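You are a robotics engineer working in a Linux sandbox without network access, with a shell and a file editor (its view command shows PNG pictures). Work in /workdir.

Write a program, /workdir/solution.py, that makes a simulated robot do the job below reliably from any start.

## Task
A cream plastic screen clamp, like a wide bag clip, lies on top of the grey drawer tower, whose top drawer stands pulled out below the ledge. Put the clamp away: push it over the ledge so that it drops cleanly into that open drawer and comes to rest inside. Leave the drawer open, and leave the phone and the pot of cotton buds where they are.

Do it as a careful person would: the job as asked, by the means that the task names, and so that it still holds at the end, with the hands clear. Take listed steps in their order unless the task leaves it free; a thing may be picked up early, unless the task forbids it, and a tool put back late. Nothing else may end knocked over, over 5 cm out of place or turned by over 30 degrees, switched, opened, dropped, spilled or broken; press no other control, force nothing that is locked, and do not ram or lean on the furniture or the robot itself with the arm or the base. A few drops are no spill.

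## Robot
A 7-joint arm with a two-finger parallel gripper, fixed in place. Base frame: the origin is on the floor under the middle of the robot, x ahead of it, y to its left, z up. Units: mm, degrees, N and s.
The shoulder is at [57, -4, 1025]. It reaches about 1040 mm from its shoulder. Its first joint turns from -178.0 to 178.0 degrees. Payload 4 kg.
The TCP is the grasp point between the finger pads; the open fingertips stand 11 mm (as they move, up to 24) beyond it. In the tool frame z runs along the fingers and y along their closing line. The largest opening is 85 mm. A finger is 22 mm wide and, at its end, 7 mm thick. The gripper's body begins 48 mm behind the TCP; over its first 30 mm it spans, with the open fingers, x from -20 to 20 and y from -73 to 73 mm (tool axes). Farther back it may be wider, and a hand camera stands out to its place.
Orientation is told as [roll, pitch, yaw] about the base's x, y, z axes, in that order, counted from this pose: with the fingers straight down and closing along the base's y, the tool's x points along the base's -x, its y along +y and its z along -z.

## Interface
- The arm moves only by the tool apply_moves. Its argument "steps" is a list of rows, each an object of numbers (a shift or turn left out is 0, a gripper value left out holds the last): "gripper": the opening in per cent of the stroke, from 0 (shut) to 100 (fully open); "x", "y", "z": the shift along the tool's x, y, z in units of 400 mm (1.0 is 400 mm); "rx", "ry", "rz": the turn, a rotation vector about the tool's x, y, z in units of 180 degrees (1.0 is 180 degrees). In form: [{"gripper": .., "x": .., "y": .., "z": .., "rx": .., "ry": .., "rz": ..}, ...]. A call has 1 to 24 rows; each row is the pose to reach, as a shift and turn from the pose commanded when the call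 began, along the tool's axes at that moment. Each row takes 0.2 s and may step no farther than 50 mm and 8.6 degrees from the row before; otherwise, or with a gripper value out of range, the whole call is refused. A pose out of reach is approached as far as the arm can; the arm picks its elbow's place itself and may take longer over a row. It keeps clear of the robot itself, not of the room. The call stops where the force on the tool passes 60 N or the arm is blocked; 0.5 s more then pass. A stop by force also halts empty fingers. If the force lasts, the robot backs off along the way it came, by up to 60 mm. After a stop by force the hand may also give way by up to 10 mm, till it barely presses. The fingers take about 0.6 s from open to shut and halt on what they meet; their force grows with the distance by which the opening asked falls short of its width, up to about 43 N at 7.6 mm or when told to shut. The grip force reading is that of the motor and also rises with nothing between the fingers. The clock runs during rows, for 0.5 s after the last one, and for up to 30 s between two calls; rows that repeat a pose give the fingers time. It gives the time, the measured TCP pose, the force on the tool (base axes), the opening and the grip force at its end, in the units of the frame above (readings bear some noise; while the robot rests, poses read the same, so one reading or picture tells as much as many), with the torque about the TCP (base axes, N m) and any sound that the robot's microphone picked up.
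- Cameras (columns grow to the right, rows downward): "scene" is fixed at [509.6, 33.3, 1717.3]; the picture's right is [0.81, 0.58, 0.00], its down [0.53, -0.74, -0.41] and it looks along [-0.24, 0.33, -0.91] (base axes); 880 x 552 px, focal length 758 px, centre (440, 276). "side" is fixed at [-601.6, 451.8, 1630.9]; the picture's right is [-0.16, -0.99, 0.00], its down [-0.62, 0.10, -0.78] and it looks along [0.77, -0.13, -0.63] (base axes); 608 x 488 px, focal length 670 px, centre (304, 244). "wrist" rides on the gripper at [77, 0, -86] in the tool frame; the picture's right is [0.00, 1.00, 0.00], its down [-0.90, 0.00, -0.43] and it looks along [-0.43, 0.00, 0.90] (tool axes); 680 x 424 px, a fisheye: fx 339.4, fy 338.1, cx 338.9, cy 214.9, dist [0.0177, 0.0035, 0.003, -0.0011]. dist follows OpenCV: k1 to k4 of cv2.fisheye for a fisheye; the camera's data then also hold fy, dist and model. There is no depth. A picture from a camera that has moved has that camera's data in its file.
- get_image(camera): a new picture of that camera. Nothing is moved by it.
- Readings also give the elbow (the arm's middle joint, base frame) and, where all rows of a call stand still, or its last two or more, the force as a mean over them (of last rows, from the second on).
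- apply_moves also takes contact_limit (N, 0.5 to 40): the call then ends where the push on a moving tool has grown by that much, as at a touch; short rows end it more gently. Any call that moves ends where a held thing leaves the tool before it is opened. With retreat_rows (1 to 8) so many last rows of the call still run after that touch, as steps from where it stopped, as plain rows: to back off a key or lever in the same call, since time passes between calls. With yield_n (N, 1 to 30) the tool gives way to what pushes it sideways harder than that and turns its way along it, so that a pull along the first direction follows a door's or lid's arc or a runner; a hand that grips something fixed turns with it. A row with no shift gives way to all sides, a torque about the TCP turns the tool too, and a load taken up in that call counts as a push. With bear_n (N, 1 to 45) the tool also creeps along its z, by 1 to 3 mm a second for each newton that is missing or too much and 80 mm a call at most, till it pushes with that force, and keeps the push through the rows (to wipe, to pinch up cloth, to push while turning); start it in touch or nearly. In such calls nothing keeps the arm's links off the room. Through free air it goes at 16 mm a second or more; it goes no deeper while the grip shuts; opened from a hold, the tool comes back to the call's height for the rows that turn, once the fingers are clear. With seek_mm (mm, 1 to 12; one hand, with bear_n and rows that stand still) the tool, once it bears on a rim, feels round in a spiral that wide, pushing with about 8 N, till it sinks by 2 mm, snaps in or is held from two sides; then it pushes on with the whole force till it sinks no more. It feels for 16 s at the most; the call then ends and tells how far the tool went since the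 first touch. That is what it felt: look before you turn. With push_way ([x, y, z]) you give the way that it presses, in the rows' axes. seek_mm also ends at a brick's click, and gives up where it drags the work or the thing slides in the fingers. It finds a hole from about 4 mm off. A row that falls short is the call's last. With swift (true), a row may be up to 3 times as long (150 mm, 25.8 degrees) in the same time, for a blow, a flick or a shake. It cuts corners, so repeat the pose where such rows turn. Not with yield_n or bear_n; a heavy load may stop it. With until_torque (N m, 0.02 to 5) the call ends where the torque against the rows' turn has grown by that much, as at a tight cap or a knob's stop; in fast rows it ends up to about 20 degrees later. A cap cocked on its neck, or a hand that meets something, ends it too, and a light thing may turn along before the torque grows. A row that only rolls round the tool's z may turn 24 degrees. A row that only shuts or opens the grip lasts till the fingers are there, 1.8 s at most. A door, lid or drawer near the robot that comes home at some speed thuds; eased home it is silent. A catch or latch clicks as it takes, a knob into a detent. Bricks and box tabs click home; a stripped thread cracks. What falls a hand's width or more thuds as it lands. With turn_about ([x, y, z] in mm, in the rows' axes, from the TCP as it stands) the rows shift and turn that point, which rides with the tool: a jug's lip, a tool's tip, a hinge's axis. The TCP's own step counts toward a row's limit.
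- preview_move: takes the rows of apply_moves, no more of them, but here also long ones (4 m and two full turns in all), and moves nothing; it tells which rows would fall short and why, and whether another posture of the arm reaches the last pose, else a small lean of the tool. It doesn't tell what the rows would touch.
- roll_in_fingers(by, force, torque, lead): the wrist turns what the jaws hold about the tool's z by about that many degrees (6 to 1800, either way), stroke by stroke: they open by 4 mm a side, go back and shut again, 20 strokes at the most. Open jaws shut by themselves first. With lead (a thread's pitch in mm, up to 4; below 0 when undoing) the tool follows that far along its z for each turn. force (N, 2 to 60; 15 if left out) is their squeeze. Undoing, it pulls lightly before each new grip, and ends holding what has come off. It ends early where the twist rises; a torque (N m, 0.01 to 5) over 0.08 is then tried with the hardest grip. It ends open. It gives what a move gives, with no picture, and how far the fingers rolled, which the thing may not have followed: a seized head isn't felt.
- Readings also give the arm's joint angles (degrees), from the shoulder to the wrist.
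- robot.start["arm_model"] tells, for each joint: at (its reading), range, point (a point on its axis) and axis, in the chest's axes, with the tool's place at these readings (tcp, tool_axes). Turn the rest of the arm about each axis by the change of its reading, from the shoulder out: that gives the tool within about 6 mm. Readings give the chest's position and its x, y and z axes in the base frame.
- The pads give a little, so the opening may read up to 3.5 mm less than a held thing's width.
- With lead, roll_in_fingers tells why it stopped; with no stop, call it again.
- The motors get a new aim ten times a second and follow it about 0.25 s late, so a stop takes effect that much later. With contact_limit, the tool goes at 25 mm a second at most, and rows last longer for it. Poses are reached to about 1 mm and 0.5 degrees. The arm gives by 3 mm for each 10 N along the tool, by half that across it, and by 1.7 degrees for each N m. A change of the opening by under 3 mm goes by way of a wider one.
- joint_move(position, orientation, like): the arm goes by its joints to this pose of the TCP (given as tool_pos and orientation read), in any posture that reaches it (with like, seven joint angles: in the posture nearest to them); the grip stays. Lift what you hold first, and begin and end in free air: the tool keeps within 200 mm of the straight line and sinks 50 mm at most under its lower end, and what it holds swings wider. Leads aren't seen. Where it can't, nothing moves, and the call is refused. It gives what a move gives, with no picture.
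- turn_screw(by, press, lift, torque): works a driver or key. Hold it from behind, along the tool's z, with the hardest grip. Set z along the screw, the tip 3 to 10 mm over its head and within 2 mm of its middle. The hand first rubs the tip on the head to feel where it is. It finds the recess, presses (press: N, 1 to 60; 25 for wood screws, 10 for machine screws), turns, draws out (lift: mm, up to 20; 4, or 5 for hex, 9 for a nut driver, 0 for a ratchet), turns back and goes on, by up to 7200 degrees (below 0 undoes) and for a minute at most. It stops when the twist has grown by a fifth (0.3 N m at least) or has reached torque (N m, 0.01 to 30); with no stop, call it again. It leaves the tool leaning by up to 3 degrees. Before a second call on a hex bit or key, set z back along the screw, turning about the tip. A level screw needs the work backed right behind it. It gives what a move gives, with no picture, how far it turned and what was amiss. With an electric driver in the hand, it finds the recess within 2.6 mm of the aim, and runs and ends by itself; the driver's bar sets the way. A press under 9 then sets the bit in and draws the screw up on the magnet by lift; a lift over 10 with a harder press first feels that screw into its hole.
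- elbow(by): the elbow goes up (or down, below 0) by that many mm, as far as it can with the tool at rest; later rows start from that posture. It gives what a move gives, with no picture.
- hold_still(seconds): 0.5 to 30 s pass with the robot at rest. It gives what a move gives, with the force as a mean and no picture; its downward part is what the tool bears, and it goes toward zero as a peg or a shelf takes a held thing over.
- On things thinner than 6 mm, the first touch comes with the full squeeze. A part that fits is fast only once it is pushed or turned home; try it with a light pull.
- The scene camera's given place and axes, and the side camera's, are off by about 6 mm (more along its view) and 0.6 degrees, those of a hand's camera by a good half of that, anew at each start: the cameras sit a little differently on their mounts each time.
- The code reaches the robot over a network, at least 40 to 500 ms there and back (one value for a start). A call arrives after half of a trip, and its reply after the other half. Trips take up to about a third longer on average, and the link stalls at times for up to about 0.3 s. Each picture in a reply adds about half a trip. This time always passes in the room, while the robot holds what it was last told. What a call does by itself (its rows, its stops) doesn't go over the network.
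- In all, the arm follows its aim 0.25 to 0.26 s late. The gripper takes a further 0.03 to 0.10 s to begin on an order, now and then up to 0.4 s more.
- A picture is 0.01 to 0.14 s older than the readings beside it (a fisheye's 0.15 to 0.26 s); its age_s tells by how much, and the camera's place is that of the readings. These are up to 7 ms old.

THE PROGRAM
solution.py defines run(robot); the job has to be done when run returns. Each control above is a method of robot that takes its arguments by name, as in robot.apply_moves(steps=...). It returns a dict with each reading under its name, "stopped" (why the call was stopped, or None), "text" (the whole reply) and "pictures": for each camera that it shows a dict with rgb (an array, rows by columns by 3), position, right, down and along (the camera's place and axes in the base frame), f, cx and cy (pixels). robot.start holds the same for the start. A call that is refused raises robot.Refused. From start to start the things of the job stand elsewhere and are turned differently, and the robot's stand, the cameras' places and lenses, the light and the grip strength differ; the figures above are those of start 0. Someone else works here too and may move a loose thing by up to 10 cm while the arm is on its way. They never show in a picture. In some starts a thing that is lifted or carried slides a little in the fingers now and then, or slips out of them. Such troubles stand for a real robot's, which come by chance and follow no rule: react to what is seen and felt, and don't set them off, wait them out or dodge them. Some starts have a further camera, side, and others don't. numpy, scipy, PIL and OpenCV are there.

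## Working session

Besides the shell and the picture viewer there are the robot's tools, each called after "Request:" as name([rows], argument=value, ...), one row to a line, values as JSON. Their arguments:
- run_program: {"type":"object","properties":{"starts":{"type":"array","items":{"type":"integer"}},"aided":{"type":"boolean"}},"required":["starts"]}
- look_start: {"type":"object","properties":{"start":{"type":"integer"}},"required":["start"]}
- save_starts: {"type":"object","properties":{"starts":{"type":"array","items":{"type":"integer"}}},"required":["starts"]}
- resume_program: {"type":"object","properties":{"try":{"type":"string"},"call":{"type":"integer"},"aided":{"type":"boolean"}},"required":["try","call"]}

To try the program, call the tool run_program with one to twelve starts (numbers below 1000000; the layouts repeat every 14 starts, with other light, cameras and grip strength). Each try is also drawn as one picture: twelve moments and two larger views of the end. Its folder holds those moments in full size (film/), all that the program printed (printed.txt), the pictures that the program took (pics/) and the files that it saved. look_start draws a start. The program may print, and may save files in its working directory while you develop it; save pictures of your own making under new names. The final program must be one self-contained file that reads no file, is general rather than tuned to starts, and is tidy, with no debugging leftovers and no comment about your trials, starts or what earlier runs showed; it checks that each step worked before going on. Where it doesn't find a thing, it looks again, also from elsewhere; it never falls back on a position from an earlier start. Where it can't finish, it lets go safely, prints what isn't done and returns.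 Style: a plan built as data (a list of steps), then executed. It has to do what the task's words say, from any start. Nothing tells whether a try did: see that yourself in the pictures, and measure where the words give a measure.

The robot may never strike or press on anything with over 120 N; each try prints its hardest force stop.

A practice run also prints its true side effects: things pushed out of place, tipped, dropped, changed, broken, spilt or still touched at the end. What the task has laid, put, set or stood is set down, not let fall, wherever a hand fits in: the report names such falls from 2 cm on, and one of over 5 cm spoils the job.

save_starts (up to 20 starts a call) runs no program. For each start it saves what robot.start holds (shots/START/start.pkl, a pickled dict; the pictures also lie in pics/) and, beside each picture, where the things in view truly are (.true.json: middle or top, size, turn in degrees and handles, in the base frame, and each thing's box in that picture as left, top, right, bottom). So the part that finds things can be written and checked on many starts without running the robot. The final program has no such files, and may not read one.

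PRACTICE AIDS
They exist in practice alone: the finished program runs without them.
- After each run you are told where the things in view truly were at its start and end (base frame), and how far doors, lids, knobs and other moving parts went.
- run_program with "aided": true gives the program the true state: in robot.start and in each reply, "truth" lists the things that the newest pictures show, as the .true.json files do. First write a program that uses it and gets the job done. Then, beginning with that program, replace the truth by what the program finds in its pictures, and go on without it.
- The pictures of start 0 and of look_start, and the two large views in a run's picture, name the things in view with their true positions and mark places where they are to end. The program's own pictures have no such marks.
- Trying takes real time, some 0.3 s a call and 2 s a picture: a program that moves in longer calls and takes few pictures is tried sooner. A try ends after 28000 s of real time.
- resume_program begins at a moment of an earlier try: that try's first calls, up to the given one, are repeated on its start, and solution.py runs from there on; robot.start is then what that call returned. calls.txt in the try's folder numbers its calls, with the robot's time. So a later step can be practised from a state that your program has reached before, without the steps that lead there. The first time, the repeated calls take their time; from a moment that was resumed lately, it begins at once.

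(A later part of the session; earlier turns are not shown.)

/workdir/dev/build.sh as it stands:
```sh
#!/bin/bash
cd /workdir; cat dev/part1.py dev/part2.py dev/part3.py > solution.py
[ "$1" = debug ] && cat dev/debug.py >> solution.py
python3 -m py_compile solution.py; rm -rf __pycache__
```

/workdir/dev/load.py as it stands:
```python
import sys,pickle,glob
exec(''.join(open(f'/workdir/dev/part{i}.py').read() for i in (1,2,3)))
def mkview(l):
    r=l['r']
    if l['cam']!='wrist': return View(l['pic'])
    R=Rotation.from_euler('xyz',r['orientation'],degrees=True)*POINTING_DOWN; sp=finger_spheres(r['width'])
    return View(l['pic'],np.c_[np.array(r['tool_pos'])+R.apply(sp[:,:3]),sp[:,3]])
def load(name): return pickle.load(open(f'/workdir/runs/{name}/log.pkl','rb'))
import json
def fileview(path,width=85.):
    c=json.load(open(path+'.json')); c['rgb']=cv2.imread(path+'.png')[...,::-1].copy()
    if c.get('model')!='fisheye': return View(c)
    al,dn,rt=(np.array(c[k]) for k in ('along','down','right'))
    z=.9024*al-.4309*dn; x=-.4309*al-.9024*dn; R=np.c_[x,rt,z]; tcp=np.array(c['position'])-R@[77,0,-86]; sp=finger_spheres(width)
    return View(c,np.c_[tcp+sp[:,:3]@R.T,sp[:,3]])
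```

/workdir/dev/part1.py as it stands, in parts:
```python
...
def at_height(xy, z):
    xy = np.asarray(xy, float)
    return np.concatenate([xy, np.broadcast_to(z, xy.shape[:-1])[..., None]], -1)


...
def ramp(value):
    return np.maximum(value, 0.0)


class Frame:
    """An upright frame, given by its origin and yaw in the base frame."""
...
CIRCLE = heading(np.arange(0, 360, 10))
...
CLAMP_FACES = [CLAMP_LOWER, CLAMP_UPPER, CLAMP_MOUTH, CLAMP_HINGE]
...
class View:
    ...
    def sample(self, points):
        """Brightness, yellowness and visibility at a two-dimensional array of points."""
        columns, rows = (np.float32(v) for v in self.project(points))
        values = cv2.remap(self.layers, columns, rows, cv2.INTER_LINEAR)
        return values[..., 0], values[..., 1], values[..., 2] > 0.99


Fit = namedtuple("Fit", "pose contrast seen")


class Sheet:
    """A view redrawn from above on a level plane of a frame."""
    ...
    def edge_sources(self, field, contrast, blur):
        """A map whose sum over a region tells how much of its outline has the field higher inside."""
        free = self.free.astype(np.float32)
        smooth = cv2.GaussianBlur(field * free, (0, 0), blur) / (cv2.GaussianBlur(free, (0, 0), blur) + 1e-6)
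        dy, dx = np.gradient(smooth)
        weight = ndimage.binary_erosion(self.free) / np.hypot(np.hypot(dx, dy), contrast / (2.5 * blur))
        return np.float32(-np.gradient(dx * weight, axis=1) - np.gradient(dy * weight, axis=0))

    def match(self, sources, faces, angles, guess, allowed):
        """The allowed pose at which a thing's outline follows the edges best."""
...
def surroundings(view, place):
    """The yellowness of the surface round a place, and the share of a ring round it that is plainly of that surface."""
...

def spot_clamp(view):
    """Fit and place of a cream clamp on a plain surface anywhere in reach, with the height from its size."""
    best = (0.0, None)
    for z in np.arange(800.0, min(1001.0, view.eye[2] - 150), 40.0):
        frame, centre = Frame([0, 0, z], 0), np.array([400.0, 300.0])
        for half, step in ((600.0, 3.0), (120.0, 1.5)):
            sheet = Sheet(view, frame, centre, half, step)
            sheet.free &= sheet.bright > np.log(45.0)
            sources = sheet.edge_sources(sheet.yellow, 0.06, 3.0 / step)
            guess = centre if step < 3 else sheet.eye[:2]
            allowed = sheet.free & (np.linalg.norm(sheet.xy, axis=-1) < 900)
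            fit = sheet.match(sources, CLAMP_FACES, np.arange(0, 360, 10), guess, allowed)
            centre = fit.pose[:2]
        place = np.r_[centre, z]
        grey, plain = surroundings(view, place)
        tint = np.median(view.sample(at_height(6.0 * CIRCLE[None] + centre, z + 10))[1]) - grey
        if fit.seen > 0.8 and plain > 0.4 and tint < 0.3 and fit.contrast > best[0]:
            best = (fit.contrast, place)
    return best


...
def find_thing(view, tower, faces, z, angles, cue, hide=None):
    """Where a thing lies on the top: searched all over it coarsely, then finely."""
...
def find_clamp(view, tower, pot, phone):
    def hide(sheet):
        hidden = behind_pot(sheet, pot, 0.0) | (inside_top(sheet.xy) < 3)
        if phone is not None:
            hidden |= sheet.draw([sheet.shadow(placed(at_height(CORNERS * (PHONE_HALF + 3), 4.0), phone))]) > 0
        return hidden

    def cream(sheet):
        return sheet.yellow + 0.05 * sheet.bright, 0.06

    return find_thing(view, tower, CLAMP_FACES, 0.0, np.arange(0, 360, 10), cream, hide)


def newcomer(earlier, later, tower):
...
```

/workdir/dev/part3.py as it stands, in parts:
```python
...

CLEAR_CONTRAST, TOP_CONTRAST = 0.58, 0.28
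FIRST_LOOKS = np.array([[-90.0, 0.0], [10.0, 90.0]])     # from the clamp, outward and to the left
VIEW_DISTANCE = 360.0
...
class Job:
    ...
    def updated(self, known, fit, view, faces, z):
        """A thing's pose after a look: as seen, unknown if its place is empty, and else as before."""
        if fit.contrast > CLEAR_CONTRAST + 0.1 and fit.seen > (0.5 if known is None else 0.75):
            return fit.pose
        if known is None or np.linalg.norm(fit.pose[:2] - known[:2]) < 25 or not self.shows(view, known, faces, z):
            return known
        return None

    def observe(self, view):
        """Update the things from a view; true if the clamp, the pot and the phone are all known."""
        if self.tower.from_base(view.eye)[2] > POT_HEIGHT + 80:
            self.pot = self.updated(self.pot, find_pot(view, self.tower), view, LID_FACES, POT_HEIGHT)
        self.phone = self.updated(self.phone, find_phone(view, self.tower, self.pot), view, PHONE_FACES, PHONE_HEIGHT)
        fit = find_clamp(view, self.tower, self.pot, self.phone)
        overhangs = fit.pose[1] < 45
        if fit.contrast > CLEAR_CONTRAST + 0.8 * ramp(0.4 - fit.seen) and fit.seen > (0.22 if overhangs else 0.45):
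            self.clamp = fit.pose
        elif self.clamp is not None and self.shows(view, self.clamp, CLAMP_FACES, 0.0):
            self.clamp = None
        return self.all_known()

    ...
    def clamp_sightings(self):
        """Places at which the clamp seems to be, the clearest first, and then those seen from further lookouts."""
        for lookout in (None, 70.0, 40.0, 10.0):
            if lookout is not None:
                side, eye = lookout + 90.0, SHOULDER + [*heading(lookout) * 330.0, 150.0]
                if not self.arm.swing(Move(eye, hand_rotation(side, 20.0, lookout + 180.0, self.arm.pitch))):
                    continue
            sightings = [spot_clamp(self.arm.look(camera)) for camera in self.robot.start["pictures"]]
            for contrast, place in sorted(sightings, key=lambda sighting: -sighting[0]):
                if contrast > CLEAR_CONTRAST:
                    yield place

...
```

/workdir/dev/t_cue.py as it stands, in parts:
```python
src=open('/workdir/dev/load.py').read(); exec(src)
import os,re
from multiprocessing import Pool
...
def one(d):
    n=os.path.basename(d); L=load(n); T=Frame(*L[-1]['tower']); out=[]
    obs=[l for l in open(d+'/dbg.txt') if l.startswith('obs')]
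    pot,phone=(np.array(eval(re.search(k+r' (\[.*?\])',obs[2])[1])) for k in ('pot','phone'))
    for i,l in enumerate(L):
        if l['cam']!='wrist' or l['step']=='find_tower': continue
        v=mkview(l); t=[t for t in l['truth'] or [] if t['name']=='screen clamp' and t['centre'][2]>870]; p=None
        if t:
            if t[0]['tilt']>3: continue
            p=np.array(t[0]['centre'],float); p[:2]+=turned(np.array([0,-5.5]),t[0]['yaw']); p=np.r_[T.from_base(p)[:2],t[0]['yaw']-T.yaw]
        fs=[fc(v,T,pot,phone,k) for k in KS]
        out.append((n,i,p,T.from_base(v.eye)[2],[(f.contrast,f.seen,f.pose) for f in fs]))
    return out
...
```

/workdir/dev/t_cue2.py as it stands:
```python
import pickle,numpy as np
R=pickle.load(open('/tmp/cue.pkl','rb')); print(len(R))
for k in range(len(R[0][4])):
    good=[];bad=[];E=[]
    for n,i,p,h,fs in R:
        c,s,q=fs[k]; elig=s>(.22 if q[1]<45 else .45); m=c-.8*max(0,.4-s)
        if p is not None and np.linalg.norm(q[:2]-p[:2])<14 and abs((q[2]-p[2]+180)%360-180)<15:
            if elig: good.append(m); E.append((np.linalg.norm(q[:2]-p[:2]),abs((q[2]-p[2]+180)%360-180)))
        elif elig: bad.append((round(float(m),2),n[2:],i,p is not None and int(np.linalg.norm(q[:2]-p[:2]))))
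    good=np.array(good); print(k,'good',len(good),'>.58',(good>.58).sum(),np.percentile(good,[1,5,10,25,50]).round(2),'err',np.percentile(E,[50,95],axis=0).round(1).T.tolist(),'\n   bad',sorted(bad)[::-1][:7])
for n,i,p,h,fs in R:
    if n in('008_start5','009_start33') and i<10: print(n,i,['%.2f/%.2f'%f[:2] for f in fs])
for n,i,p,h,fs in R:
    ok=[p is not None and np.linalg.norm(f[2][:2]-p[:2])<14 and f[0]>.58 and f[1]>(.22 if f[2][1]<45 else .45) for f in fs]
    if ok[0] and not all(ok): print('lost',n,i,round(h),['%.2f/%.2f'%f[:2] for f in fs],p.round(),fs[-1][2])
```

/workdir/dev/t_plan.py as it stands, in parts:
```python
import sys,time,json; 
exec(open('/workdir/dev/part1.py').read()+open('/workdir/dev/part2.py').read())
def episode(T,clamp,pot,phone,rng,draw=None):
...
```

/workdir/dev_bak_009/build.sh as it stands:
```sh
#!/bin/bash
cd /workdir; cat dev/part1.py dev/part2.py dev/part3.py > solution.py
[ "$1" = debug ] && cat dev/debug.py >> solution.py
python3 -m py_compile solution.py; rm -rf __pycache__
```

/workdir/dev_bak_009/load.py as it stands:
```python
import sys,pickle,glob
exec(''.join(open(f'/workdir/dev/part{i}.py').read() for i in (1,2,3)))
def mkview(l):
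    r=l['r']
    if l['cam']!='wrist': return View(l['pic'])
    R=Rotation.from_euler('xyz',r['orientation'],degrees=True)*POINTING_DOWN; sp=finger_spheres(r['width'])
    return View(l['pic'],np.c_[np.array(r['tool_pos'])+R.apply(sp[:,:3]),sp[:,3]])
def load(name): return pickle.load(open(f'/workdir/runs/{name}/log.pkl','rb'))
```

View /tmp/a.png

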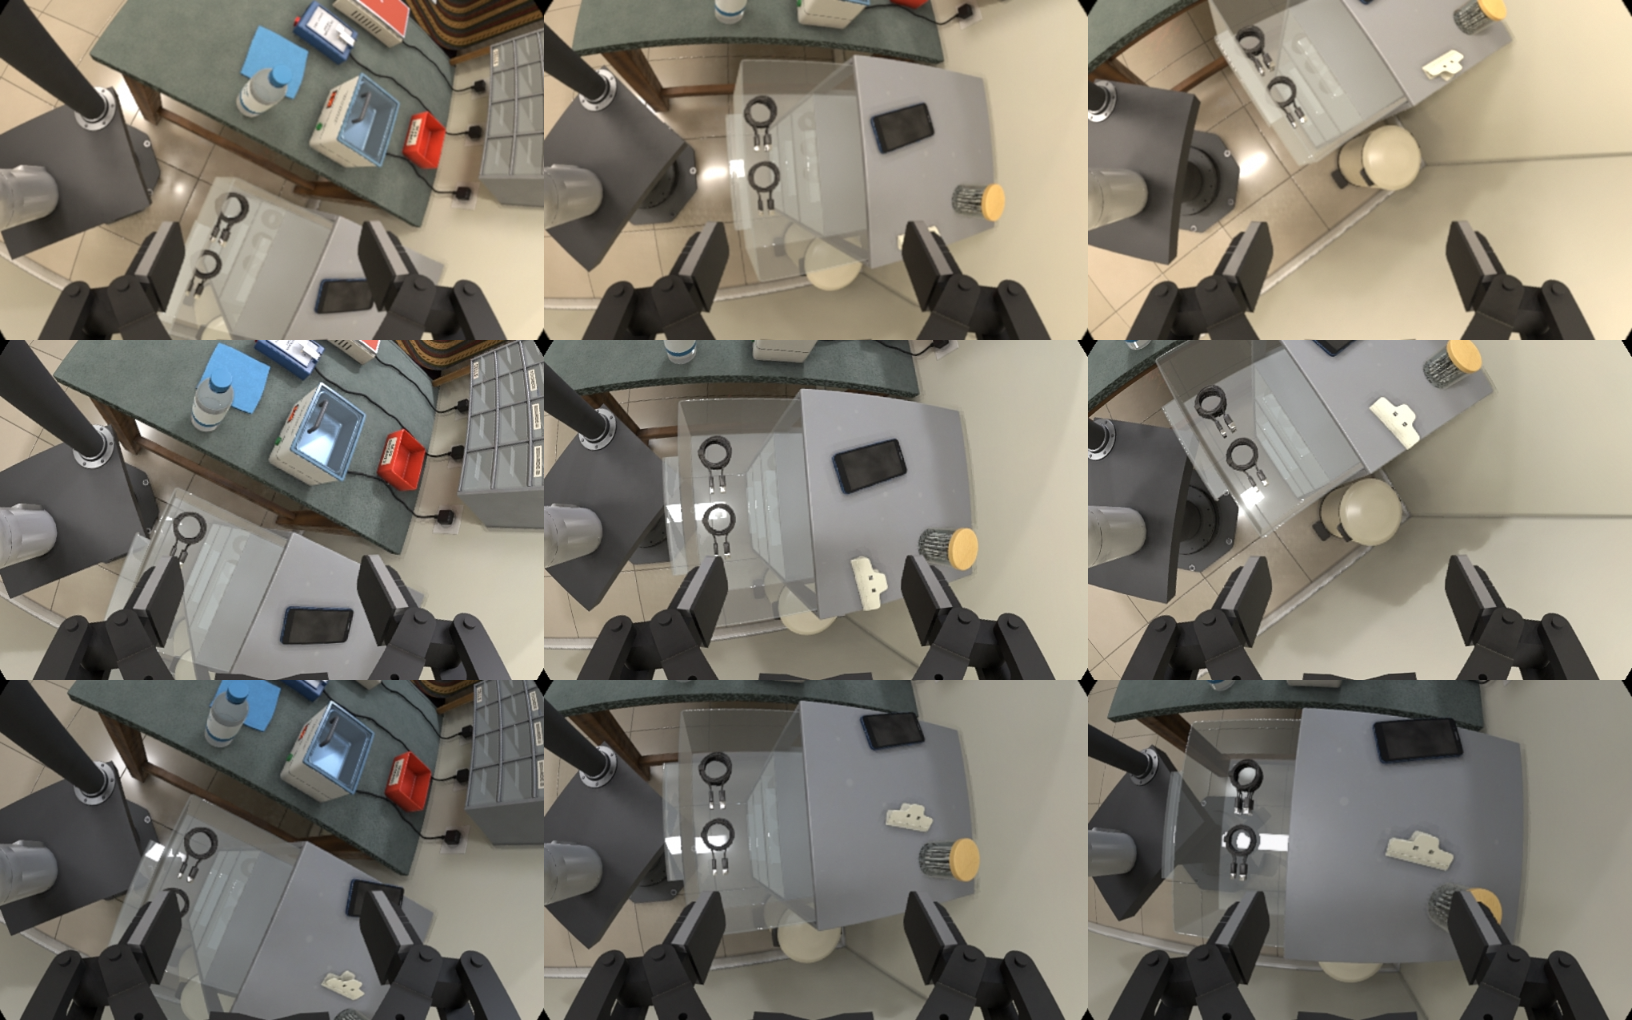

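```bash
cd /workdir && cat > /tmp/t.py <<'E'
exec(open('/workdir/dev/load.py').read())
CL={103:(621,344),13:(525,280),14:(468,476)}
views=[(s,i,mkview(l)) for s in CL for i,l in enumerate([l for l in load(f'015_start{s}') if l['cam']=='wrist' and l['step']=='find_tower'][3:6]) if (s,i) in ((103,2),(13,1),(13,2),(14,0),(14,1))]
views.append((103,'scene',fileview('/workdir/runs/011_start103/pics/001_scene')))
for s,i,view in views:
  for k in (0,.05,.12):
    out=[]
    for centre0 in (None,np.array(CL[s],float)):
      frame, centre = Frame([0, 0, 880], 0), np.array([400.0, 300.0]) if centre0 is None else centre0
      for half, step in ((600.0, 3.0), (70.0, 1.5))[centre0 is not None:]:
        sheet = Sheet(view, frame, centre, half, step)
        sheet.free &= sheet.bright > np.log(45.0)
        sources = sheet.edge_sources(sheet.yellow+k*sheet.bright, 0.06, 3.0 / step)
        guess = centre if step < 3 else sheet.eye[:2]
        allowed = sheet.free & (np.linalg.norm(sheet.xy, axis=-1) < 900)
        fit = sheet.match(sources, CLAMP_FACES, np.arange(0, 360, 10), guess, allowed)
        centre = fit.pose[:2]
      place = np.r_[centre, 880]; grey, plain = surroundings(view, place)
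      tint = np.median(view.sample(at_height(6.0 * CIRCLE[None] + centre, 890))[1]) - grey
      out.append('%s c %.2f seen %.2f plain %.2f tint %.2f'%(fit.pose.round(),fit.contrast,fit.seen,plain,tint))
    print(s,i,k,' || '.join(out))
E
python3 /tmp/t.py
```

```text
103 2 0 [ 69. 208. 220.] c 0.56 seen 0.94 plain 0.29 tint 0.18 || [616. 340. 230.] c 0.29 seen 1.00 plain 0.63 tint -0.00
103 2 0.05 [ 62. 202. 220.] c 0.59 seen 0.87 plain 0.27 tint 0.36 || [617. 340. 230.] c 0.38 seen 1.00 plain 0.62 tint -0.01
103 2 0.12 [ 63. 202. 220.] c 0.61 seen 0.87 plain 0.27 tint 0.34 || [616. 338. 230.] c 0.51 seen 1.00 plain 0.62 tint -0.01
13 1 0 [684. 464. 290.] c 0.58 seen 0.96 plain 0.34 tint 0.50 || [522. 272. 330.] c 0.60 seen 0.92 plain 0.58 tint 0.11
13 1 0.05 [520. 272. 330.] c 0.67 seen 0.95 plain 0.58 tint 0.11 || [521. 273. 330.] c 0.68 seen 0.93 plain 0.58 tint 0.11
13 1 0.12 [519. 274. 330.] c 0.77 seen 0.95 plain 0.58 tint 0.11 || [520. 273. 330.] c 0.76 seen 0.95 plain 0.58 tint 0.11
13 2 0 [669. 478. 250.] c 0.46 seen 1.00 plain 0.37 tint 0.51 || [521. 270. 330.] c 0.45 seen 1.00 plain 0.74 tint 0.08
13 2 0.05 [668. 478. 190.] c 0.49 seen 0.98 plain 0.38 tint 0.51 || [520. 270. 330.] c 0.57 seen 1.00 plain 0.74 tint 0.08
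13 2 0.12 [668. 478. 190.] c 0.49 seen 0.98 plain 0.38 tint 0.51 || [518. 272. 330.] c 0.71 seen 1.00 plain 0.74 tint 0.08
14 0 0 [158. 778.   0.] c 0.67 seen 0.75 plain 0.00 tint 0.68 || [470. 474.  40.] c 0.82 seen 0.60 plain 0.39 tint 0.15
14 0 0.05 [-20. 576. 130.] c 0.55 seen 0.95 plain 0.11 tint 0.29 || [470. 474.  40.] c 0.85 seen 0.60 plain 0.39 tint 0.15
14 0 0.12 [-20. 578. 130.] c 0.58 seen 0.96 plain 0.11 tint 0.28 || [470. 474.  40.] c 0.88 seen 0.60 plain 0.39 tint 0.15
14 1 0 [470. 472.  30.] c 0.81 seen 1.00 plain 0.92 tint 0.16 || [470. 472.  30.] c 0.81 seen 1.00 plain 0.92 tint 0.16
14 1 0.05 [470. 472.  30.] c 0.84 seen 1.00 plain 0.92 tint 0.16 || [470. 472.  30.] c 0.83 seen 1.00 plain 0.92 tint 0.16
14 1 0.12 [470. 472.  30.] c 0.87 seen 1.00 plain 0.92 tint 0.16 || [470. 472.  30.] c 0.86 seen 1.00 plain 0.92 tint 0.16
103 scene 0 [422. 776. 230.] c 0.54 seen 0.95 plain 0.63 tint 0.20 || [618. 354. 230.] c 0.48 seen 1.00 plain 0.65 tint 0.10
103 scene 0.05 [616. 353. 230.] c 0.61 seen 1.00 plain 0.65 tint 0.10 || [617. 354. 230.] c 0.62 seen 1.00 plain 0.65 tint 0.10
103 scene 0.12 [616. 353. 230.] c 0.77 seen 1.00 plain 0.65 tint 0.10 || [617. 354. 230.] c 0.76 seen 1.00 plain 0.65 tint 0.10
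```

```bash
cd /workdir && python3 - <<'E'
def sub(path, old, new):
    s=open(path).read(); assert s.count(old)==1,(path,old,s.count(old)); open(path,'w').write(s.replace(old,new))
p='dev/part1.py'
sub(p,'''    def cream(sheet):
        return sheet.yellow + 0.05 * sheet.bright, 0.06

''','')
sub(p,'''def spot_clamp(view):''','''def cream(sheet):
    """The cue in which the clamp stands out from the top, and by how much."""
    return sheet.yellow + BRIGHT_SHARE * sheet.bright, 0.06


def spot_clamp(view):''')
sub(p,'sources = sheet.edge_sources(sheet.yellow, 0.06, 3.0 / step)','sources = sheet.edge_sources(*cream(sheet), 3.0 / step)')
E
sed -i "s/^import os$/import os; BRIGHT_SHARE=float(sys.argv[1])/" dev/t_spot.py
export OMP_NUM_THREADS=1
nohup sh -c 'python3 -u dev/t_spot.py 0.12; python3 -u dev/t_spot.py 0.2; sed -i "s/^KS=.*/KS=(.05,.12,.2)/" dev/t_cue.py; python3 dev/t_cue.py; python3 dev/t_cue2.py | grep -v "^00"; echo finished' > /tmp/big.txt 2>&1 &
sleep 575; cat /tmp/big.txt
```

```text
scene visible 80 ok 80 [0.7  0.83 0.89 0.93]
  false []
  missed []
side visible 80 ok 66 [0.55 0.71 0.78 0.91]
  false []
  missed [13, 19, 201, 203, 215, 229, 232, 235, 257, 271, 285, 299, 313, 327]
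wrist visible 80 ok 64 [0.34 0.73 0.8  0.91]
  false [(0, True, 0.61, [484.0, 572.0, 800.0]), (16, True, 0.52, [512.0, 204.0, 800.0]), (221, True, 0.54, [502.0, 231.0, 880.0])]
  missed [0, 4, 5, 9, 14, 16, 19, 103, 214, 217, 221, 224, 237, 238, 299, 341, 355]
scene visible 80 ok 80 [0.79 0.87 0.92 0.96]
  false []
  missed []
side visible 80 ok 71 [0.72 0.76 0.83 0.93]
  false []
  missed [19, 215, 229, 232, 235, 285, 299, 313, 327]
wrist visible 80 ok 64 [0.47 0.79 0.84 0.94]
  false [(0, True, 0.63, [484.0, 572.0, 800.0]), (9, True, 0.6, [692.0, 330.0, 800.0]), (16, True, 0.56, [512.0, 204.0, 800.0]), (19, True, 0.59, [416.0, 262.0, 800.0]), (221, True, 0.59, [499.0, 232.0, 880.0]), (355, True, 0.56, [474.0, 344.0, 1000.0])]
  missed [0, 4, 5, 9, 14, 16, 19, 103, 214, 217, 221, 224, 237, 238, 299, 341, 355]
```

```bash
for i in $(seq 56); do grep -q finished /tmp/big.txt && break; sleep 10; done; cat /tmp/big.txt
```

```text
scene visible 80 ok 80 [0.7  0.83 0.89 0.93]
  false []
  missed []
side visible 80 ok 66 [0.55 0.71 0.78 0.91]
  false []
  missed [13, 19, 201, 203, 215, 229, 232, 235, 257, 271, 285, 299, 313, 327]
wrist visible 80 ok 64 [0.34 0.73 0.8  0.91]
  false [(0, True, 0.61, [484.0, 572.0, 800.0]), (16, True, 0.52, [512.0, 204.0, 800.0]), (221, True, 0.54, [502.0, 231.0, 880.0])]
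  missed [0, 4, 5, 9, 14, 16, 19, 103, 214, 217, 221, 224, 237, 238, 299, 341, 355]
scene visible 80 ok 80 [0.79 0.87 0.92 0.96]
  false []
  missed []
side visible 80 ok 71 [0.72 0.76 0.83 0.93]
  false []
  missed [19, 215, 229, 232, 235, 285, 299, 313, 327]
wrist visible 80 ok 64 [0.47 0.79 0.84 0.94]
  false [(0, True, 0.63, [484.0, 572.0, 800.0]), (9, True, 0.6, [692.0, 330.0, 800.0]), (16, True, 0.56, [512.0, 204.0, 800.0]), (19, True, 0.59, [416.0, 262.0, 800.0]), (221, True, 0.59, [499.0, 232.0, 880.0]), (355, True, 0.56, [474.0, 344.0, 1000.0])]
  missed [0, 4, 5, 9, 14, 16, 19, 103, 214, 217, 221, 224, 237, 238, 299, 341, 355]
505
0 good 380 >.58 379 [0.76 0.78 0.81 0.84 0.87] err [[3.2, 6.8], [0.5, 1.7]] 
   bad [(0.87, '0_start41', 19, 35), (0.26, '8_start3', 27, False), (0.24, '8_start3', 29, False), (0.21, '0_start38', 6, 36), (0.19, '0_start43', 27, False), (0.19, '0_start41', 31, False), (0.19, '0_start40', 15, False)]
1 good 365 >.58 365 [0.78 0.83 0.85 0.88 0.91] err [[3.1, 6.7], [0.6, 1.7]] 
   bad [(0.92, '0_start41', 19, 36), (0.5, '9_start32', 6, 160), (0.43, '9_start32', 15, 162), (0.38, '9_start32', 19, 150), (0.37, '9_start41', 4, 149), (0.35, '8_start3', 27, False), (0.33, '9_start32', 17, 196)]
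2 good 358 >.58 357 [0.79 0.85 0.88 0.9  0.93] err [[3.1, 6.6], [0.6, 1.7]] 
   bad [(0.94, '0_start41', 19, 36), (0.57, '9_start32', 6, 162), (0.47, '9_start41', 4, 147), (0.47, '9_start32', 15, 163), (0.46, '0_start41', 4, 144), (0.45, '8_start3', 16, 90), (0.44, '9_start41', 17, False)]
lost 008_start0 17 116 ['0.89/0.70', '0.91/0.70', '0.39/0.96'] [-0. 75. 81.] [-95. 234. 126.]
lost 008_start0 19 115 ['0.90/0.58', '0.93/0.58', '0.67/0.42'] [-10.  26.  80.] [-107.  186.  126.]
lost 008_start3 16 100 ['0.85/0.69', '0.86/0.69', '0.45/0.91'] [ 88. 106.  97.] [  7. 147. 284.]
lost 008_start3 26 110 ['0.83/0.67', '0.86/0.67', '0.30/0.91'] [ 51.  33. 104.] [-95. 247. 124.]
lost 008_start5 17 108 ['0.87/0.62', '0.92/0.63', '0.31/0.94'] [  69.   29. -102.] [-10. 269. 112.]
lost 008_start5 18 107 ['0.85/0.50', '0.26/0.88', '0.32/1.00'] [ 60.  13. -88.] [ 13. 163. 112.]
lost 009_start28 18 120 ['0.93/0.55', '0.95/0.55', '0.43/0.72'] [-40.  11.  59.] [-34.  41. 212.]
lost 009_start31 24 113 ['0.90/0.47', '0.31/0.70', '0.30/0.84'] [  6.  12. 142.] [-73. 249.  16.]
lost 009_start32 14 111 ['0.83/0.58', '0.33/0.84', '0.37/0.84'] [95. 25. 25.] [144. 179.  80.]
lost 009_start32 15 111 ['0.84/0.51', '0.43/0.65', '0.47/0.65'] [79. 15. 19.] [121. 173.  80.]
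lost 009_start32 17 157 ['0.87/0.58', '0.33/0.88', '0.36/0.91'] [79. 15. 19.] [154. 195.  80.]
lost 009_start32 18 111 ['0.81/0.54', '0.59/0.43', '0.44/0.68'] [79. 15. 19.] [136. 183.  80.]
lost 009_start32 19 113 ['0.90/0.37', '0.38/0.70', '0.40/0.75'] [52.  2. 16.] [ 97. 139.  82.]
lost 009_start35 17 103 ['0.83/0.78', '0.85/0.78', '0.29/1.00'] [ 61.  42. 217.] [ 34. 212. 110.]
lost 009_start35 21 113 ['0.88/0.59', '0.25/0.92', '0.34/0.93'] [ 68.  24. 213.] [-57. 199. 122.]
lost 009_start35 26 113 ['0.94/0.41', '0.27/0.82', '0.31/1.00'] [ 50.   9. 212.] [ 49. 167. 100.]
lost 009_start35 30 113 ['0.93/0.48', '0.95/0.48', '0.26/0.93'] [ 50.   9. 212.] [ 42.  37. 162.]
lost 009_start41 14 125 ['0.95/0.36', '0.24/0.98', '0.30/0.97'] [79.  3. 16.] [ 25. 234. 104.]
lost 010_start30 16 104 ['0.87/0.28', '0.27/0.82', '0.29/0.82'] [50.  7. 26.] [ 55. 146.  82.]
lost 010_start41 15 124 ['0.92/0.37', '0.23/0.90', '0.30/1.00'] [81.  2. 17.] [ 41. 179. 104.]
lost 010_start41 16 358 ['0.66/0.25', '0.60/0.21', '0.56/0.23'] [81.  2. 16.] [81.  3. 18.]
lost 010_start48 18 108 ['0.96/0.36', '0.23/0.94', '0.26/0.99'] [ 41.   6. 214.] [ 34. 215.  98.]
lost 010_start48 22 110 ['0.94/0.47', '0.24/0.98', '0.28/0.99'] [ 40.   7. 214.] [ 39. 215. 100.]
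finished
```

```bash
cd /workdir && python3 - <<'E'
def sub(path, old, new):
    s=open(path).read(); assert s.count(old)==1,(path,old,s.count(old)); open(path,'w').write(s.replace(old,new))
p='dev/part1.py'
sub(p,'''def cream(sheet):
    """The cue in which the clamp stands out from the top, and by how much."""
    return sheet.yellow + BRIGHT_SHARE * sheet.bright, 0.06
''','''def cream(sheet):
    """A cue in which the clamp stands out from the top, and by how much."""
    return sheet.yellow + 0.05 * sheet.bright, 0.06


def pale(sheet):
    """The same for a clamp that is far off, or so brightly lit that it looks white."""
    return sheet.yellow + 0.2 * sheet.bright, 0.06
''')
sub(p,'sheet.edge_sources(*cream(sheet), 3.0 / step)','sheet.edge_sources(*pale(sheet), 3.0 / step)')
sub(p,'''    return find_thing(view, tower, CLAMP_FACES, 0.0, np.arange(0, 360, 10), cream, hide)
''','''    for cue in (cream, pale):
        fit = find_thing(view, tower, CLAMP_FACES, 0.0, np.arange(0, 360, 10), cue, hide)
        if fit.contrast > CLEAR_CONTRAST:
            break
    return fit
''')
sub(p,'''Fit = namedtuple("Fit", "pose contrast seen")
''','''Fit = namedtuple("Fit", "pose contrast seen")     # shares of the outline that follow an edge, and that are in view
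CLEAR_CONTRAST, TOP_CONTRAST = 0.66, 0.28
''')
p='dev/part3.py'
sub(p,'CLEAR_CONTRAST, TOP_CONTRAST = 0.58, 0.28\n','')
sub(p,'fit.contrast > CLEAR_CONTRAST + 0.1 and','fit.contrast > CLEAR_CONTRAST and')
sub(p,'CLEAR_CONTRAST + 0.8 * ramp(0.4 - fit.seen)','CLEAR_CONTRAST + 0.5 * ramp(0.4 - fit.seen)')
sub(p,'for lookout in (None, 70.0, 40.0, 10.0):','for lookout in (None, 45.0, 25.0, 5.0, 65.0):')
E
dev/build.sh debug && cat >> solution.py <<'E'
# dev only: no help from the first pictures or from the fixed cameras
_sc=spot_clamp; _n=[0]
def spot_clamp(view):
    _n[0]+=1
    if _n[0]<=3 or view.camera.get('model')!='fisheye': return 0.0,None
    return _sc(view)
E
```

```text
(no output)
```

Request:
run_program(starts=[103,13,19], aided=true)

```text
start 103: the program ran to its end; ended at 182 s after 88 calls; force stops 0; side effects: none; picture: runs/016_start103/film.png
truly, at the start (base frame, mm): screen clamp middle [621.0, 344.0, 887.0], turned -134.0 degrees; top drawer tower drawer inside top [420.0, 378.0, 665.0], turned -45.0 degrees; clamp jaw middle [616.0, 349.0, 894.0], turned to -19.0 degrees (shut 0.0, open 20.0); phone middle [449.0, 492.0, 884.0], turned -31.0 degrees; top drawer tower drawer middle [417.0, 375.0, 729.0], slid to 200.0 (shut 0.0, open 304.0); cotton bud pot middle [672.0, 488.0, 927.0], turned -45.0 degrees; coiled cable middle [351.0, 259.0, 686.0], turned -46.0 degrees
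truly, at the end (base frame, mm): screen clamp middle [294.0, 300.0, 697.0], turned -109.0 degrees; top drawer tower drawer inside top [420.0, 378.0, 665.0], turned -45.0 degrees; phone middle [449.0, 492.0, 884.0], turned -31.0 degrees; bottle cap middle [35.0, 474.0, 923.0], turned -45.0 degrees; top drawer tower drawer middle [417.0, 375.0, 729.0], slid to 200.0 (shut 0.0, open 304.0); clamp jaw middle [300.0, 298.0, 689.0], turned to -19.0 degrees (shut 0.0, open 20.0); cotton bud pot middle [672.0, 488.0, 927.0], turned -45.0 degrees; coiled cable middle [351.0, 259.0, 686.0], turned -46.0 degrees; coiled cable middle [249.0, 363.0, 700.0], turned -44.0 degrees
truly, parts that move: clamp jaw turns from 0 (shut) to 20 (open) degrees: -19 at the start, -19 to -19 on the way, -19 at the end; top drawer tower drawer slides from 0 (shut) to 304 (open) mm: 200 at the start, 200 to 200 on the way, 200 at the end; second drawer tower drawer slides from 0 (shut) to 304 (open) mm: 0 at the start, 0 to 0 on the way, 0 at the end; power key slides from 0 (shut) to 1 (open) mm: -0 at the start, -0 to -0 on the way, -0 at the end; start key slides from 0 (shut) to 2 (open) mm: -0 at the start, -0 to -0 on the way, -0 at the end; bath lid turns from 0 (shut) to 100 (open) degrees: -0 at the start, -0 to -0 on the way, -0 at the end
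The clamp lies in the open drawer.

start 13: the program ran to its end; ended at 120 s after 66 calls; force stops 0; side effects: none; picture: runs/016_start13/film.png
truly, at the start (base frame, mm): screen clamp middle [525.0, 280.0, 887.0], turned -33.0 degrees; top drawer tower drawer inside top [350.0, 307.0, 665.0], turned -45.0 degrees; bottle cap middle [-35.0, 403.0, 923.0], turned -45.0 degrees; bath lid middle [73.0, 589.0, 877.0], turned to -0.0 degrees (shut 0.0, open 100.0); phone middle [397.0, 440.0, 884.0], turned -31.0 degrees; water bottle middle [-35.0, 403.0, 844.0], turned -45.0 degrees; start key middle [57.0, 522.0, 787.0], slid to -0.0 (shut 0.0, open 2.0); ultrasonic bath middle [74.0, 590.0, 816.0], turned -45.0 degrees
truly, at the end (base frame, mm): screen clamp middle [400.0, 291.0, 676.0], turned -53.0 degrees; top drawer tower drawer inside top [350.0, 307.0, 665.0], turned -45.0 degrees; phone middle [397.0, 440.0, 884.0], turned -31.0 degrees; bottle cap middle [-35.0, 403.0, 923.0], turned -45.0 degrees; top drawer tower drawer middle [346.0, 304.0, 729.0], slid to 200.1 (shut 0.0, open 304.0); coiled cable middle [179.0, 292.0, 700.0], turned -44.0 degrees; coiled cable middle [280.0, 188.0, 686.0], turned -47.0 degrees; cotton bud pot middle [601.0, 417.0, 927.0], turned -45.0 degrees
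truly, parts that move: bath lid turns from 0 (shut) to 100 (open) degrees: -0 at the start, -0 to -0 on the way, -0 at the end; start key slides from 0 (shut) to 2 (open) mm: -0 at the start, -0 to -0 on the way, -0 at the end; clamp jaw turns from 0 (shut) to 20 (open) degrees: -19 at the start, -19 to -19 on the way, -19 at the end; top drawer tower drawer slides from 0 (shut) to 304 (open) mm: 200 at the start, 200 to 200.1 on the way, 200.1 at the end; second drawer tower drawer slides from 0 (shut) to 304 (open) mm: 0 at the start, 0 to 0 on the way, 0 at the end; power key slides from 0 (shut) to 1 (open) mm: -0 at the start, -0 to -0 on the way, -0 at the end; third right spares cabinet drawer slides from 0 (shut) to 125 (open) mm: 0 at the start, 0 to 0 on the way, 0 at the end; second right spares cabinet drawer slides from 0 (shut) to 125 (open) mm: 0 at the start, 0 to 0 on the way, 0 at the end
The clamp lies in the open drawer.

start 19: the program ran to its end; ended at 159 s after 98 calls; force stops 0; side effects: none; picture: runs/016_start19/film.png
truly, at the start (base frame, mm): screen clamp middle [621.0, 344.0, 887.0], turned -134.0 degrees; top drawer tower drawer inside top [420.0, 378.0, 665.0], turned -45.0 degrees; bottle cap middle [35.0, 474.0, 923.0], turned -45.0 degrees; water bottle middle [35.0, 474.0, 844.0], turned -45.0 degrees; bath lid middle [143.0, 659.0, 877.0], turned to -0.0 degrees (shut 0.0, open 100.0); phone middle [449.0, 492.0, 884.0], turned -31.0 degrees; start key middle [127.0, 593.0, 787.0], slid to -0.0 (shut 0.0, open 2.0)
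truly, at the end (base frame, mm): screen clamp middle [327.0, 362.0, 686.0], turned 81.0 degrees; top drawer tower drawer inside top [420.0, 378.0, 665.0], turned -45.0 degrees; phone middle [449.0, 492.0, 884.0], turned -31.0 degrees; bottle cap middle [35.0, 474.0, 923.0], turned -45.0 degrees; top drawer tower drawer middle [417.0, 375.0, 729.0], slid to 200.0 (shut 0.0, open 304.0); cotton bud pot middle [672.0, 488.0, 927.0], turned -45.0 degrees; coiled cable middle [350.0, 259.0, 686.0], turned -46.0 degrees; coiled cable middle [249.0, 363.0, 700.0], turned -46.0 degrees; clamp jaw middle [323.0, 361.0, 676.0], turned to -19.0 degrees (shut 0.0, open 20.0); coiled cable middle [350.0, 259.0, 672.0], turned -46.0 degrees; coiled cable middle [249.0, 363.0, 686.0], turned -46.0 degrees
truly, parts that move: bath lid turns from 0 (shut) to 100 (open) degrees: -0 at the start, -0 to -0 on the way, -0 at the end; start key slides from 0 (shut) to 2 (open) mm: -0 at the start, -0 to -0 on the way, -0 at the end; clamp jaw turns from 0 (shut) to 20 (open) degrees: -19 at the start, -19 to -19 on the way, -19 at the end; top drawer tower drawer slides from 0 (shut) to 304 (open) mm: 200 at the start, 200 to 200 on the way, 200 at the end; second drawer tower drawer slides from 0 (shut) to 304 (open) mm: 0 at the start, 0 to 0 on the way, 0 at the end; power key slides from 0 (shut) to 1 (open) mm: -0 at the start, -0 to -0 on the way, -0 at the end
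The clamp lies in the open drawer.
```

```bash
cd /workdir && python3 dev/sum.py 016; python3 dev/t_skew.py 016 015; for s in 103 19; do echo "== $s"; sed -n '/== push_clamp/,$p' runs/016_start$s/dbg.txt | grep -E "^(obs|push)|stopped|thud" | sed -E "s/ pot \[.*phone \[[^]]*\]//; s/J \[[^]]*\]//; s/'mean force[^']*',? ?//" | cut -c1-130; done
```

```text
## 016_start103 | drawer ((0.45699534), (200.0)) felt 4.9 879.9 check [-28.1, -151.5, -166.5] top ['0.25', '0.39', '0.41']
  maxerr [7.0, 7.6, 2.9] pushes 13 fresh ['15.0', '15.0', '15.0', '8.0'] last ['[46.0, 4.0, 322.0]']
  min found 0.12/1.00 missed [('7', '0.81/0.43'), ('7', '0.42/1.00'), ('19', '0.88/0.40'), ('38', '0.08/1.00')]
    apply_moves 18.2 [16.8, 162.6, 1118.3] h211.9 ["out of reach, approached as far as the arm can: row 2 (row 2: the arm would meet the robot's body; short by 24"]
    apply_moves 165.5 [454.0, 376.0, 908.1] h2.6 ['stopped in row 7: the force on the tool changed by as much as was asked; the commanded pose now lies on the ro']
    apply_moves 168.4 [443.0, 371.0, 932.7] h27.1 ['heard: thud']
## 016_start13 | drawer ((0.5658269), (200.0)) felt 5.7 880.0 check [47.5, 17.2, -209.6] top ['0.52', '0.44']
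  maxerr [3.0, 2.3, 2.2] pushes 8 fresh ['0.0', '0.0'] last ['[84.0, 21.0, 8.0]']
  min found 0.62/0.33 missed [('24', '0.14/1.00'), ('25', '0.15/1.00'), ('26', '0.12/1.00'), ('27', '0.17/1.00'), ('28', '0.26/0.76')]
    apply_moves 69.7 [484.1, 267.5, 905.5] h1.5 ['stopped in row 5: the force on the tool changed by as much as was asked; the commanded pose now lies on the ro']
    apply_moves 90.6 [419.4, 260.2, 905.6] h1.6 ['stopped in row 13: the force on the tool changed by as much as was asked; the commanded pose now lies on the r']
## 016_start19 | drawer ((0.51436305), (200.0)) felt 8.5 879.8 check [-58.0, -90.3, -194.3] top ['0.42', '0.46']
  maxerr [8.4, 9.3, 3.0] pushes 19 fresh ['15.0', '15.0', '8.0', '15.0', '22.0', '8.0'] last ['[38.0, 8.0, 314.0]']
  min found 0.17/1.00 missed [('43', '0.19/1.00')]
    apply_moves 146.4 [439.6, 386.5, 907.3] h1.7 ['heard: thud']
  6 016_start13 seen [84.0, 21.0, 8.0] fall [66.0, -0.0, 6.0] way -131 lands [-20.0, 16.0] 143 []
 19 015_start14 seen [30.0, 16.0, 32.0] fall [45.0, -0.0, 19.0] way -36 lands [7.0, -33.0] 143 []
 32 016_start103 seen [46.0, 4.0, 322.0] fall [46.0, -0.0, 328.0] way -115 lands [-80.0, -152.0] 179 []
 33 016_start19 seen [38.0, 8.0, 314.0] fall [33.0, -0.0, 327.0] way -136 lands [-87.0, -85.0] 158 []
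== 103
push ([194.4, 163.9], [159.7, 143.9], '', 'side', 159.8, 'lean', 15.0, 'fresh')
obs 18 clamp [161.0, 111.0, 270.0] err [6.3, 2.6, -0.9] tilt 0  0.89/1.00 0.34/0.73 0.80/0.87
obs 19 clamp None err None tilt 0  0.34/0.73 0.88/0.40
obs 20 clamp [101.0, 129.0, 272.0] err [7.0, 0.9, -0.9] tilt 0  0.37/1.00 0.89/1.00 0.73/1.00
push ([135.3, 169.6], [100.4, 149.4], '', 'side', 194.5, 'lean', 15.0, 'fresh')
obs 21 clamp [98.0, 134.0, 272.0] err [4.0, 5.9, -0.9] tilt 0  0.84/1.00 0.17/0.83 0.80/0.82
obs 22 clamp [97.0, 134.0, 272.0] err [3.0, 5.9, -0.9] tilt 0  0.36/0.54 0.82/0.86
obs 23 clamp [97.0, 133.0, 274.0] err [3.0, 4.9, 1.1] tilt 0  0.23/0.72 0.84/0.83
push ([134.7, 169.1], [97.4, 155.7], '', 'side', 194.5, 'lean', 15.0, '')
obs 24 clamp [85.0, 126.0, 282.0] err [3.0, 5.1, 0.1] tilt 0  0.68/0.23 0.85/0.79
push ([96.9, 155.9], [79.0, 138.5], '', 'side', 194.5, 'lean', 15.0, '')
obs 25 clamp [71.0, 106.0, 288.0] err [3.7, 4.7, 0.1] tilt 0  0.91/0.33 0.85/0.79
push ([78.9, 138.1], [62.2, 119.5], '', 'side', 194.5, 'lean', 15.0, '')
obs 26 clamp [58.0, 87.0, 292.0] err [3.3, 4.5, -0.9] tilt 0  0.91/0.50 0.84/0.80
push ([52.4, 158.6], [45.6, 120.5], '', 'side', 201.1, 'lean', 15.0, 'fresh')
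obs 27 clamp [59.0, 88.0, 294.0] err [4.3, 5.5, 1.1] tilt 0  0.21/0.99 0.90/0.46 0.74/0.77
obs 28 clamp [59.0, 88.0, 292.0] err [4.3, 5.5, -0.9] tilt 0  0.91/0.49 0.71/0.83
obs 29 clamp [59.0, 88.0, 292.0] err [4.3, 5.5, -0.9] tilt 0  0.90/0.31 0.47/0.88 0.77/0.87
push ([53.1, 159.6], [45.5, 121.8], '', 'side', 201.1, 'lean', 15.0, '')
obs 30 clamp [56.0, 79.0, 298.0] err [4.6, 7.6, -0.9] tilt 0  0.87/0.45 0.62/0.86 0.85/0.86
push ([49.8, 147.7], [43.0, 109.0], '', 'side', 201.2, 'lean', 8.0, 'fresh')
obs 31 clamp [55.0, 77.0, 298.0] err [3.6, 5.6, -0.9] tilt 0  0.22/1.00 0.93/0.57 0.83/0.93
obs 32 clamp [54.0, 77.0, 298.0] err [2.6, 5.6, -0.9] tilt 0  0.92/0.57 0.84/0.91
obs 33 clamp [54.0, 77.0, 298.0] err [2.6, 5.6, -0.9] tilt 0  0.92/0.58 0.85/0.91
push ([49.7, 147.2], [43.6, 106.3], '', 'side', 201.2, 'lean', 8.0, '')
obs 34 clamp [50.0, 70.0, 306.0] err [2.5, 4.9, 0.1] tilt 0  0.92/0.81 0.85/0.82
push ([43.5, 106.8], [40.9, 82.0], '', 'side', 201.2, 'lean', 8.0, '')
obs 35 clamp [47.0, 49.0, 308.0] err [2.2, 5.3, -0.9] tilt 0  0.92/1.00 0.86/0.74
push ([41.0, 81.5], [35.2, 57.2], '', 'side', 201.2, 'lean', 8.0, '')
obs 36 clamp [45.0, 26.0, 312.0] err [3.5, 6.0, -1.9] tilt 0  0.90/1.00 0.89/0.55
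push ([34.6, 57.3], [28.7, 33.0], '', 'side', 201.2, 'lean', 8.0, '')
obs 37 clamp [46.0, 4.0, 322.0] err [3.0, 5.2, -2.9] tilt 4  0.89/1.00 0.85/0.37
push ([28.6, 33.0], [15.9, 5.9], 'LAST', 'side', 201.2, 'lean', 8.0, '')
    apply_moves 165.5 [454.0, 376.0, 908.1] h2.6 F [-0.1, 0.5, 1.1]  ['stopped in row 7: the force on the tool changed by as much 
    apply_moves 168.4 [443.0, 371.0, 932.7] h27.1 F [0.3, -0.5, -0.5]  ['heard: thud']
obs 38 clamp None err None tilt 179  0.38/1.00 0.89/1.00 0.06/1.00 0.08/1.00
== 19
push ([194.4, 162.9], [159.7, 142.9], '', 'side', 160.0, 'lean', 15.0, 'fresh')
obs 16 clamp [164.0, 111.0, 270.0] err [7.3, 5.6, -1.0] tilt 0  0.91/1.00 0.35/0.71 0.81/0.85
obs 17 clamp [164.0, 111.0, 270.0] err [7.3, 5.6, -1.0] tilt 0  0.33/0.57 0.83/0.80
obs 18 clamp [165.0, 111.0, 270.0] err [8.3, 5.6, -1.0] tilt 0  0.35/0.59 0.85/0.73
push ([194.8, 164.1], [164.2, 144.5], '', 'side', 160.0, 'lean', 15.0, '')
obs 19 clamp [158.0, 109.0, 278.0] err [8.3, 5.8, -1.0] tilt 0  0.30/0.65 0.88/0.49
push ([163.9, 143.6], [140.4, 134.9], '', 'side', 160.0, 'lean', 15.0, '')
obs 20 clamp [145.0, 104.0, 292.0] err [8.4, 7.0, -1.0] tilt 0  0.33/0.68 0.87/0.51
push ([163.3, 153.9], [137.4, 123.0], '', 'side', 192.2, 'lean', 15.0, 'fresh')
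obs 21 clamp [141.0, 106.0, 294.0] err [4.4, 9.0, 1.0] tilt 0  0.85/1.00 0.26/0.64 0.82/0.89
obs 22 clamp [141.0, 106.0, 294.0] err [4.4, 9.0, 1.0] tilt 0  0.48/0.38 0.82/0.95
obs 23 clamp [141.0, 106.0, 294.0] err [4.4, 9.0, 1.0] tilt 0  0.49/0.41 0.84/0.93
push ([163.8, 154.0], [134.9, 125.5], '', 'side', 192.2, 'lean', 15.0, '')
obs 24 clamp [136.0, 96.0, 296.0] err [4.9, 9.1, 1.0] tilt 0  0.32/0.65 0.86/0.72
push ([135.3, 125.2], [121.1, 104.6], '', 'side', 192.2, 'lean', 15.0, '')
obs 25 clamp [126.0, 75.0, 304.0] err [5.2, 9.3, 1.0] tilt 0  0.89/0.30 0.84/0.79
push ([120.1, 105.3], [105.0, 85.3], '', 'side', 192.2, 'lean', 15.0, '')
obs 26 clamp [118.0, 57.0, 312.0] err [5.0, 9.1, -2.0] tilt 0  0.88/0.41 0.86/0.76
push ([152.7, 99.2], [119.7, 71.5], '', 'side', 177.1, 'lean', 8.0, 'fresh')
obs 27 clamp [119.0, 54.0, 314.0] err [6.0, 6.1, 0.0] tilt 0  0.84/1.00 0.65/0.22 0.87/1.00
obs 28 clamp [116.0, 119.0, 312.0] err [6.8, -4.9, 2.0] tilt 0  0.29/0.71 0.84/1.00
push ([150.7, 161.2], [117.7, 133.5], '', 'side', 178.3, 'lean', 15.0, 'fresh')
obs 29 clamp [115.0, 137.0, 310.0] err [5.8, 7.5, 0.0] tilt 0  0.87/1.00 0.17/0.89 0.84/1.00
push ([149.9, 179.4], [117.0, 151.7], '', 'side', 163.7, 'lean', 22.0, 'fresh')
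obs 30 clamp [114.0, 136.0, 310.0] err [4.8, 6.5, 0.0] tilt 0  0.91/1.00 0.30/0.63 0.86/1.00
obs 31 clamp [114.0, 136.0, 310.0] err [4.8, 6.5, 0.0] tilt 0  0.36/0.52 0.87/1.00
obs 32 clamp [114.0, 136.0, 310.0] err [4.8, 6.5, 0.0] tilt 0  0.50/0.39 0.88/1.00
push ([148.4, 178.8], [115.1, 151.7], '', 'side', 163.7, 'lean', 22.0, '')
obs 33 clamp [102.0, 126.0, 312.0] err [5.4, 6.5, 0.0] tilt 0  0.34/0.57 0.86/0.81
push ([115.6, 152.3], [98.4, 134.1], '', 'side', 163.7, 'lean', 22.0, '')
obs 34 clamp [84.0, 108.0, 312.0] err [5.7, 5.5, -1.0] tilt 0  0.29/0.66 0.87/0.80
push ([97.9, 134.2], [78.2, 118.8], '', 'side', 163.7, 'lean', 22.0, '')
obs 35 clamp [65.0, 91.0, 316.0] err [4.9, 5.7, 0.0] tilt 0  0.87/0.34 0.87/0.82
push ([64.1, 143.2], [57.1, 103.8], '', 'side', 200.2, 'lean', 8.0, 'fresh')
obs 36 clamp [63.0, 93.0, 316.0] err [2.9, 7.7, 0.0] tilt 0  0.24/1.00 0.92/0.57 0.86/1.00
obs 37 clamp [63.0, 93.0, 316.0] err [2.9, 7.7, 0.0] tilt 0  0.92/0.57 0.86/1.00
obs 38 clamp [63.0, 93.0, 316.0] err [2.9, 7.7, 0.0] tilt 0  0.93/0.50 0.88/0.97
push ([63.9, 143.2], [55.4, 106.4], '', 'side', 200.2, 'lean', 8.0, '')
obs 39 clamp [58.0, 78.0, 314.0] err [3.8, 8.1, 1.0] tilt 0  0.92/0.78 0.87/0.80
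push ([54.5, 107.1], [52.3, 82.2], '', 'side', 200.2, 'lean', 8.0, '')
obs 40 clamp [55.0, 54.0, 310.0] err [3.8, 9.3, 0.0] tilt 0  0.91/0.98 0.87/0.80
push ([52.1, 81.9], [44.3, 58.2], '', 'side', 200.2, 'lean', 8.0, '')
obs 41 clamp [47.0, 29.0, 310.0] err [3.5, 7.7, -1.0] tilt 0  0.90/1.00 0.89/0.59
push ([44.2, 58.6], [33.0, 36.3], '', 'side', 200.2, 'lean', 8.0, '')
obs 42 clamp [38.0, 8.0, 314.0] err [2.6, 8.3, -3.0] tilt 3  0.88/1.00 0.89/0.44
push ([33.0, 36.6], [4.2, 8.8], 'LAST', 'side', 200.2, 'lean', 8.0, '')
    apply_moves 146.4 [439.6, 386.5, 907.3] h1.7 F [-0.5, -0.3, -0.7]  ['heard: thud']
obs 43 clamp None err None tilt 158  0.39/1.00 0.91/1.00 0.06/0.99 0.19/1.00
```

```bash
cd /workdir && grep -h '^spot' runs/016*/dbg.txt | cut -c1-90; python3 - <<'E'
def sub(path, old, new):
    s=open(path).read(); assert s.count(old)==1,(path,old,s.count(old)); open(path,'w').write(s.replace(old,new))
sub('dev/part1.py','''            allowed = sheet.free & (np.linalg.norm(sheet.xy, axis=-1) < 900)
''','''            distance = np.linalg.norm(sheet.xy, axis=-1)
            allowed = sheet.free & (distance > 350) & (distance < 900)
''')
E
dev/build.sh && awk 'length>120' solution.py | wc -l && grep -c -E "pickle|truth|dev only" solution.py; cp solution.py dev/candidate_017.py
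```

```text
spot (np.float64(0.6638209713215122), array([-15.5, 223.5, 840. ]))
spot (np.float64(0.750476240988604), array([649., 360., 840.]))
spot (np.float64(0.8276857049298452), array([520., 273., 880.]))
spot (np.float64(0.5218018489110432), array([ 398.5,  222. , 1000. ]))
spot (np.float64(0.8527878949167907), array([647.5, 361.5, 840. ]))
0
0
```

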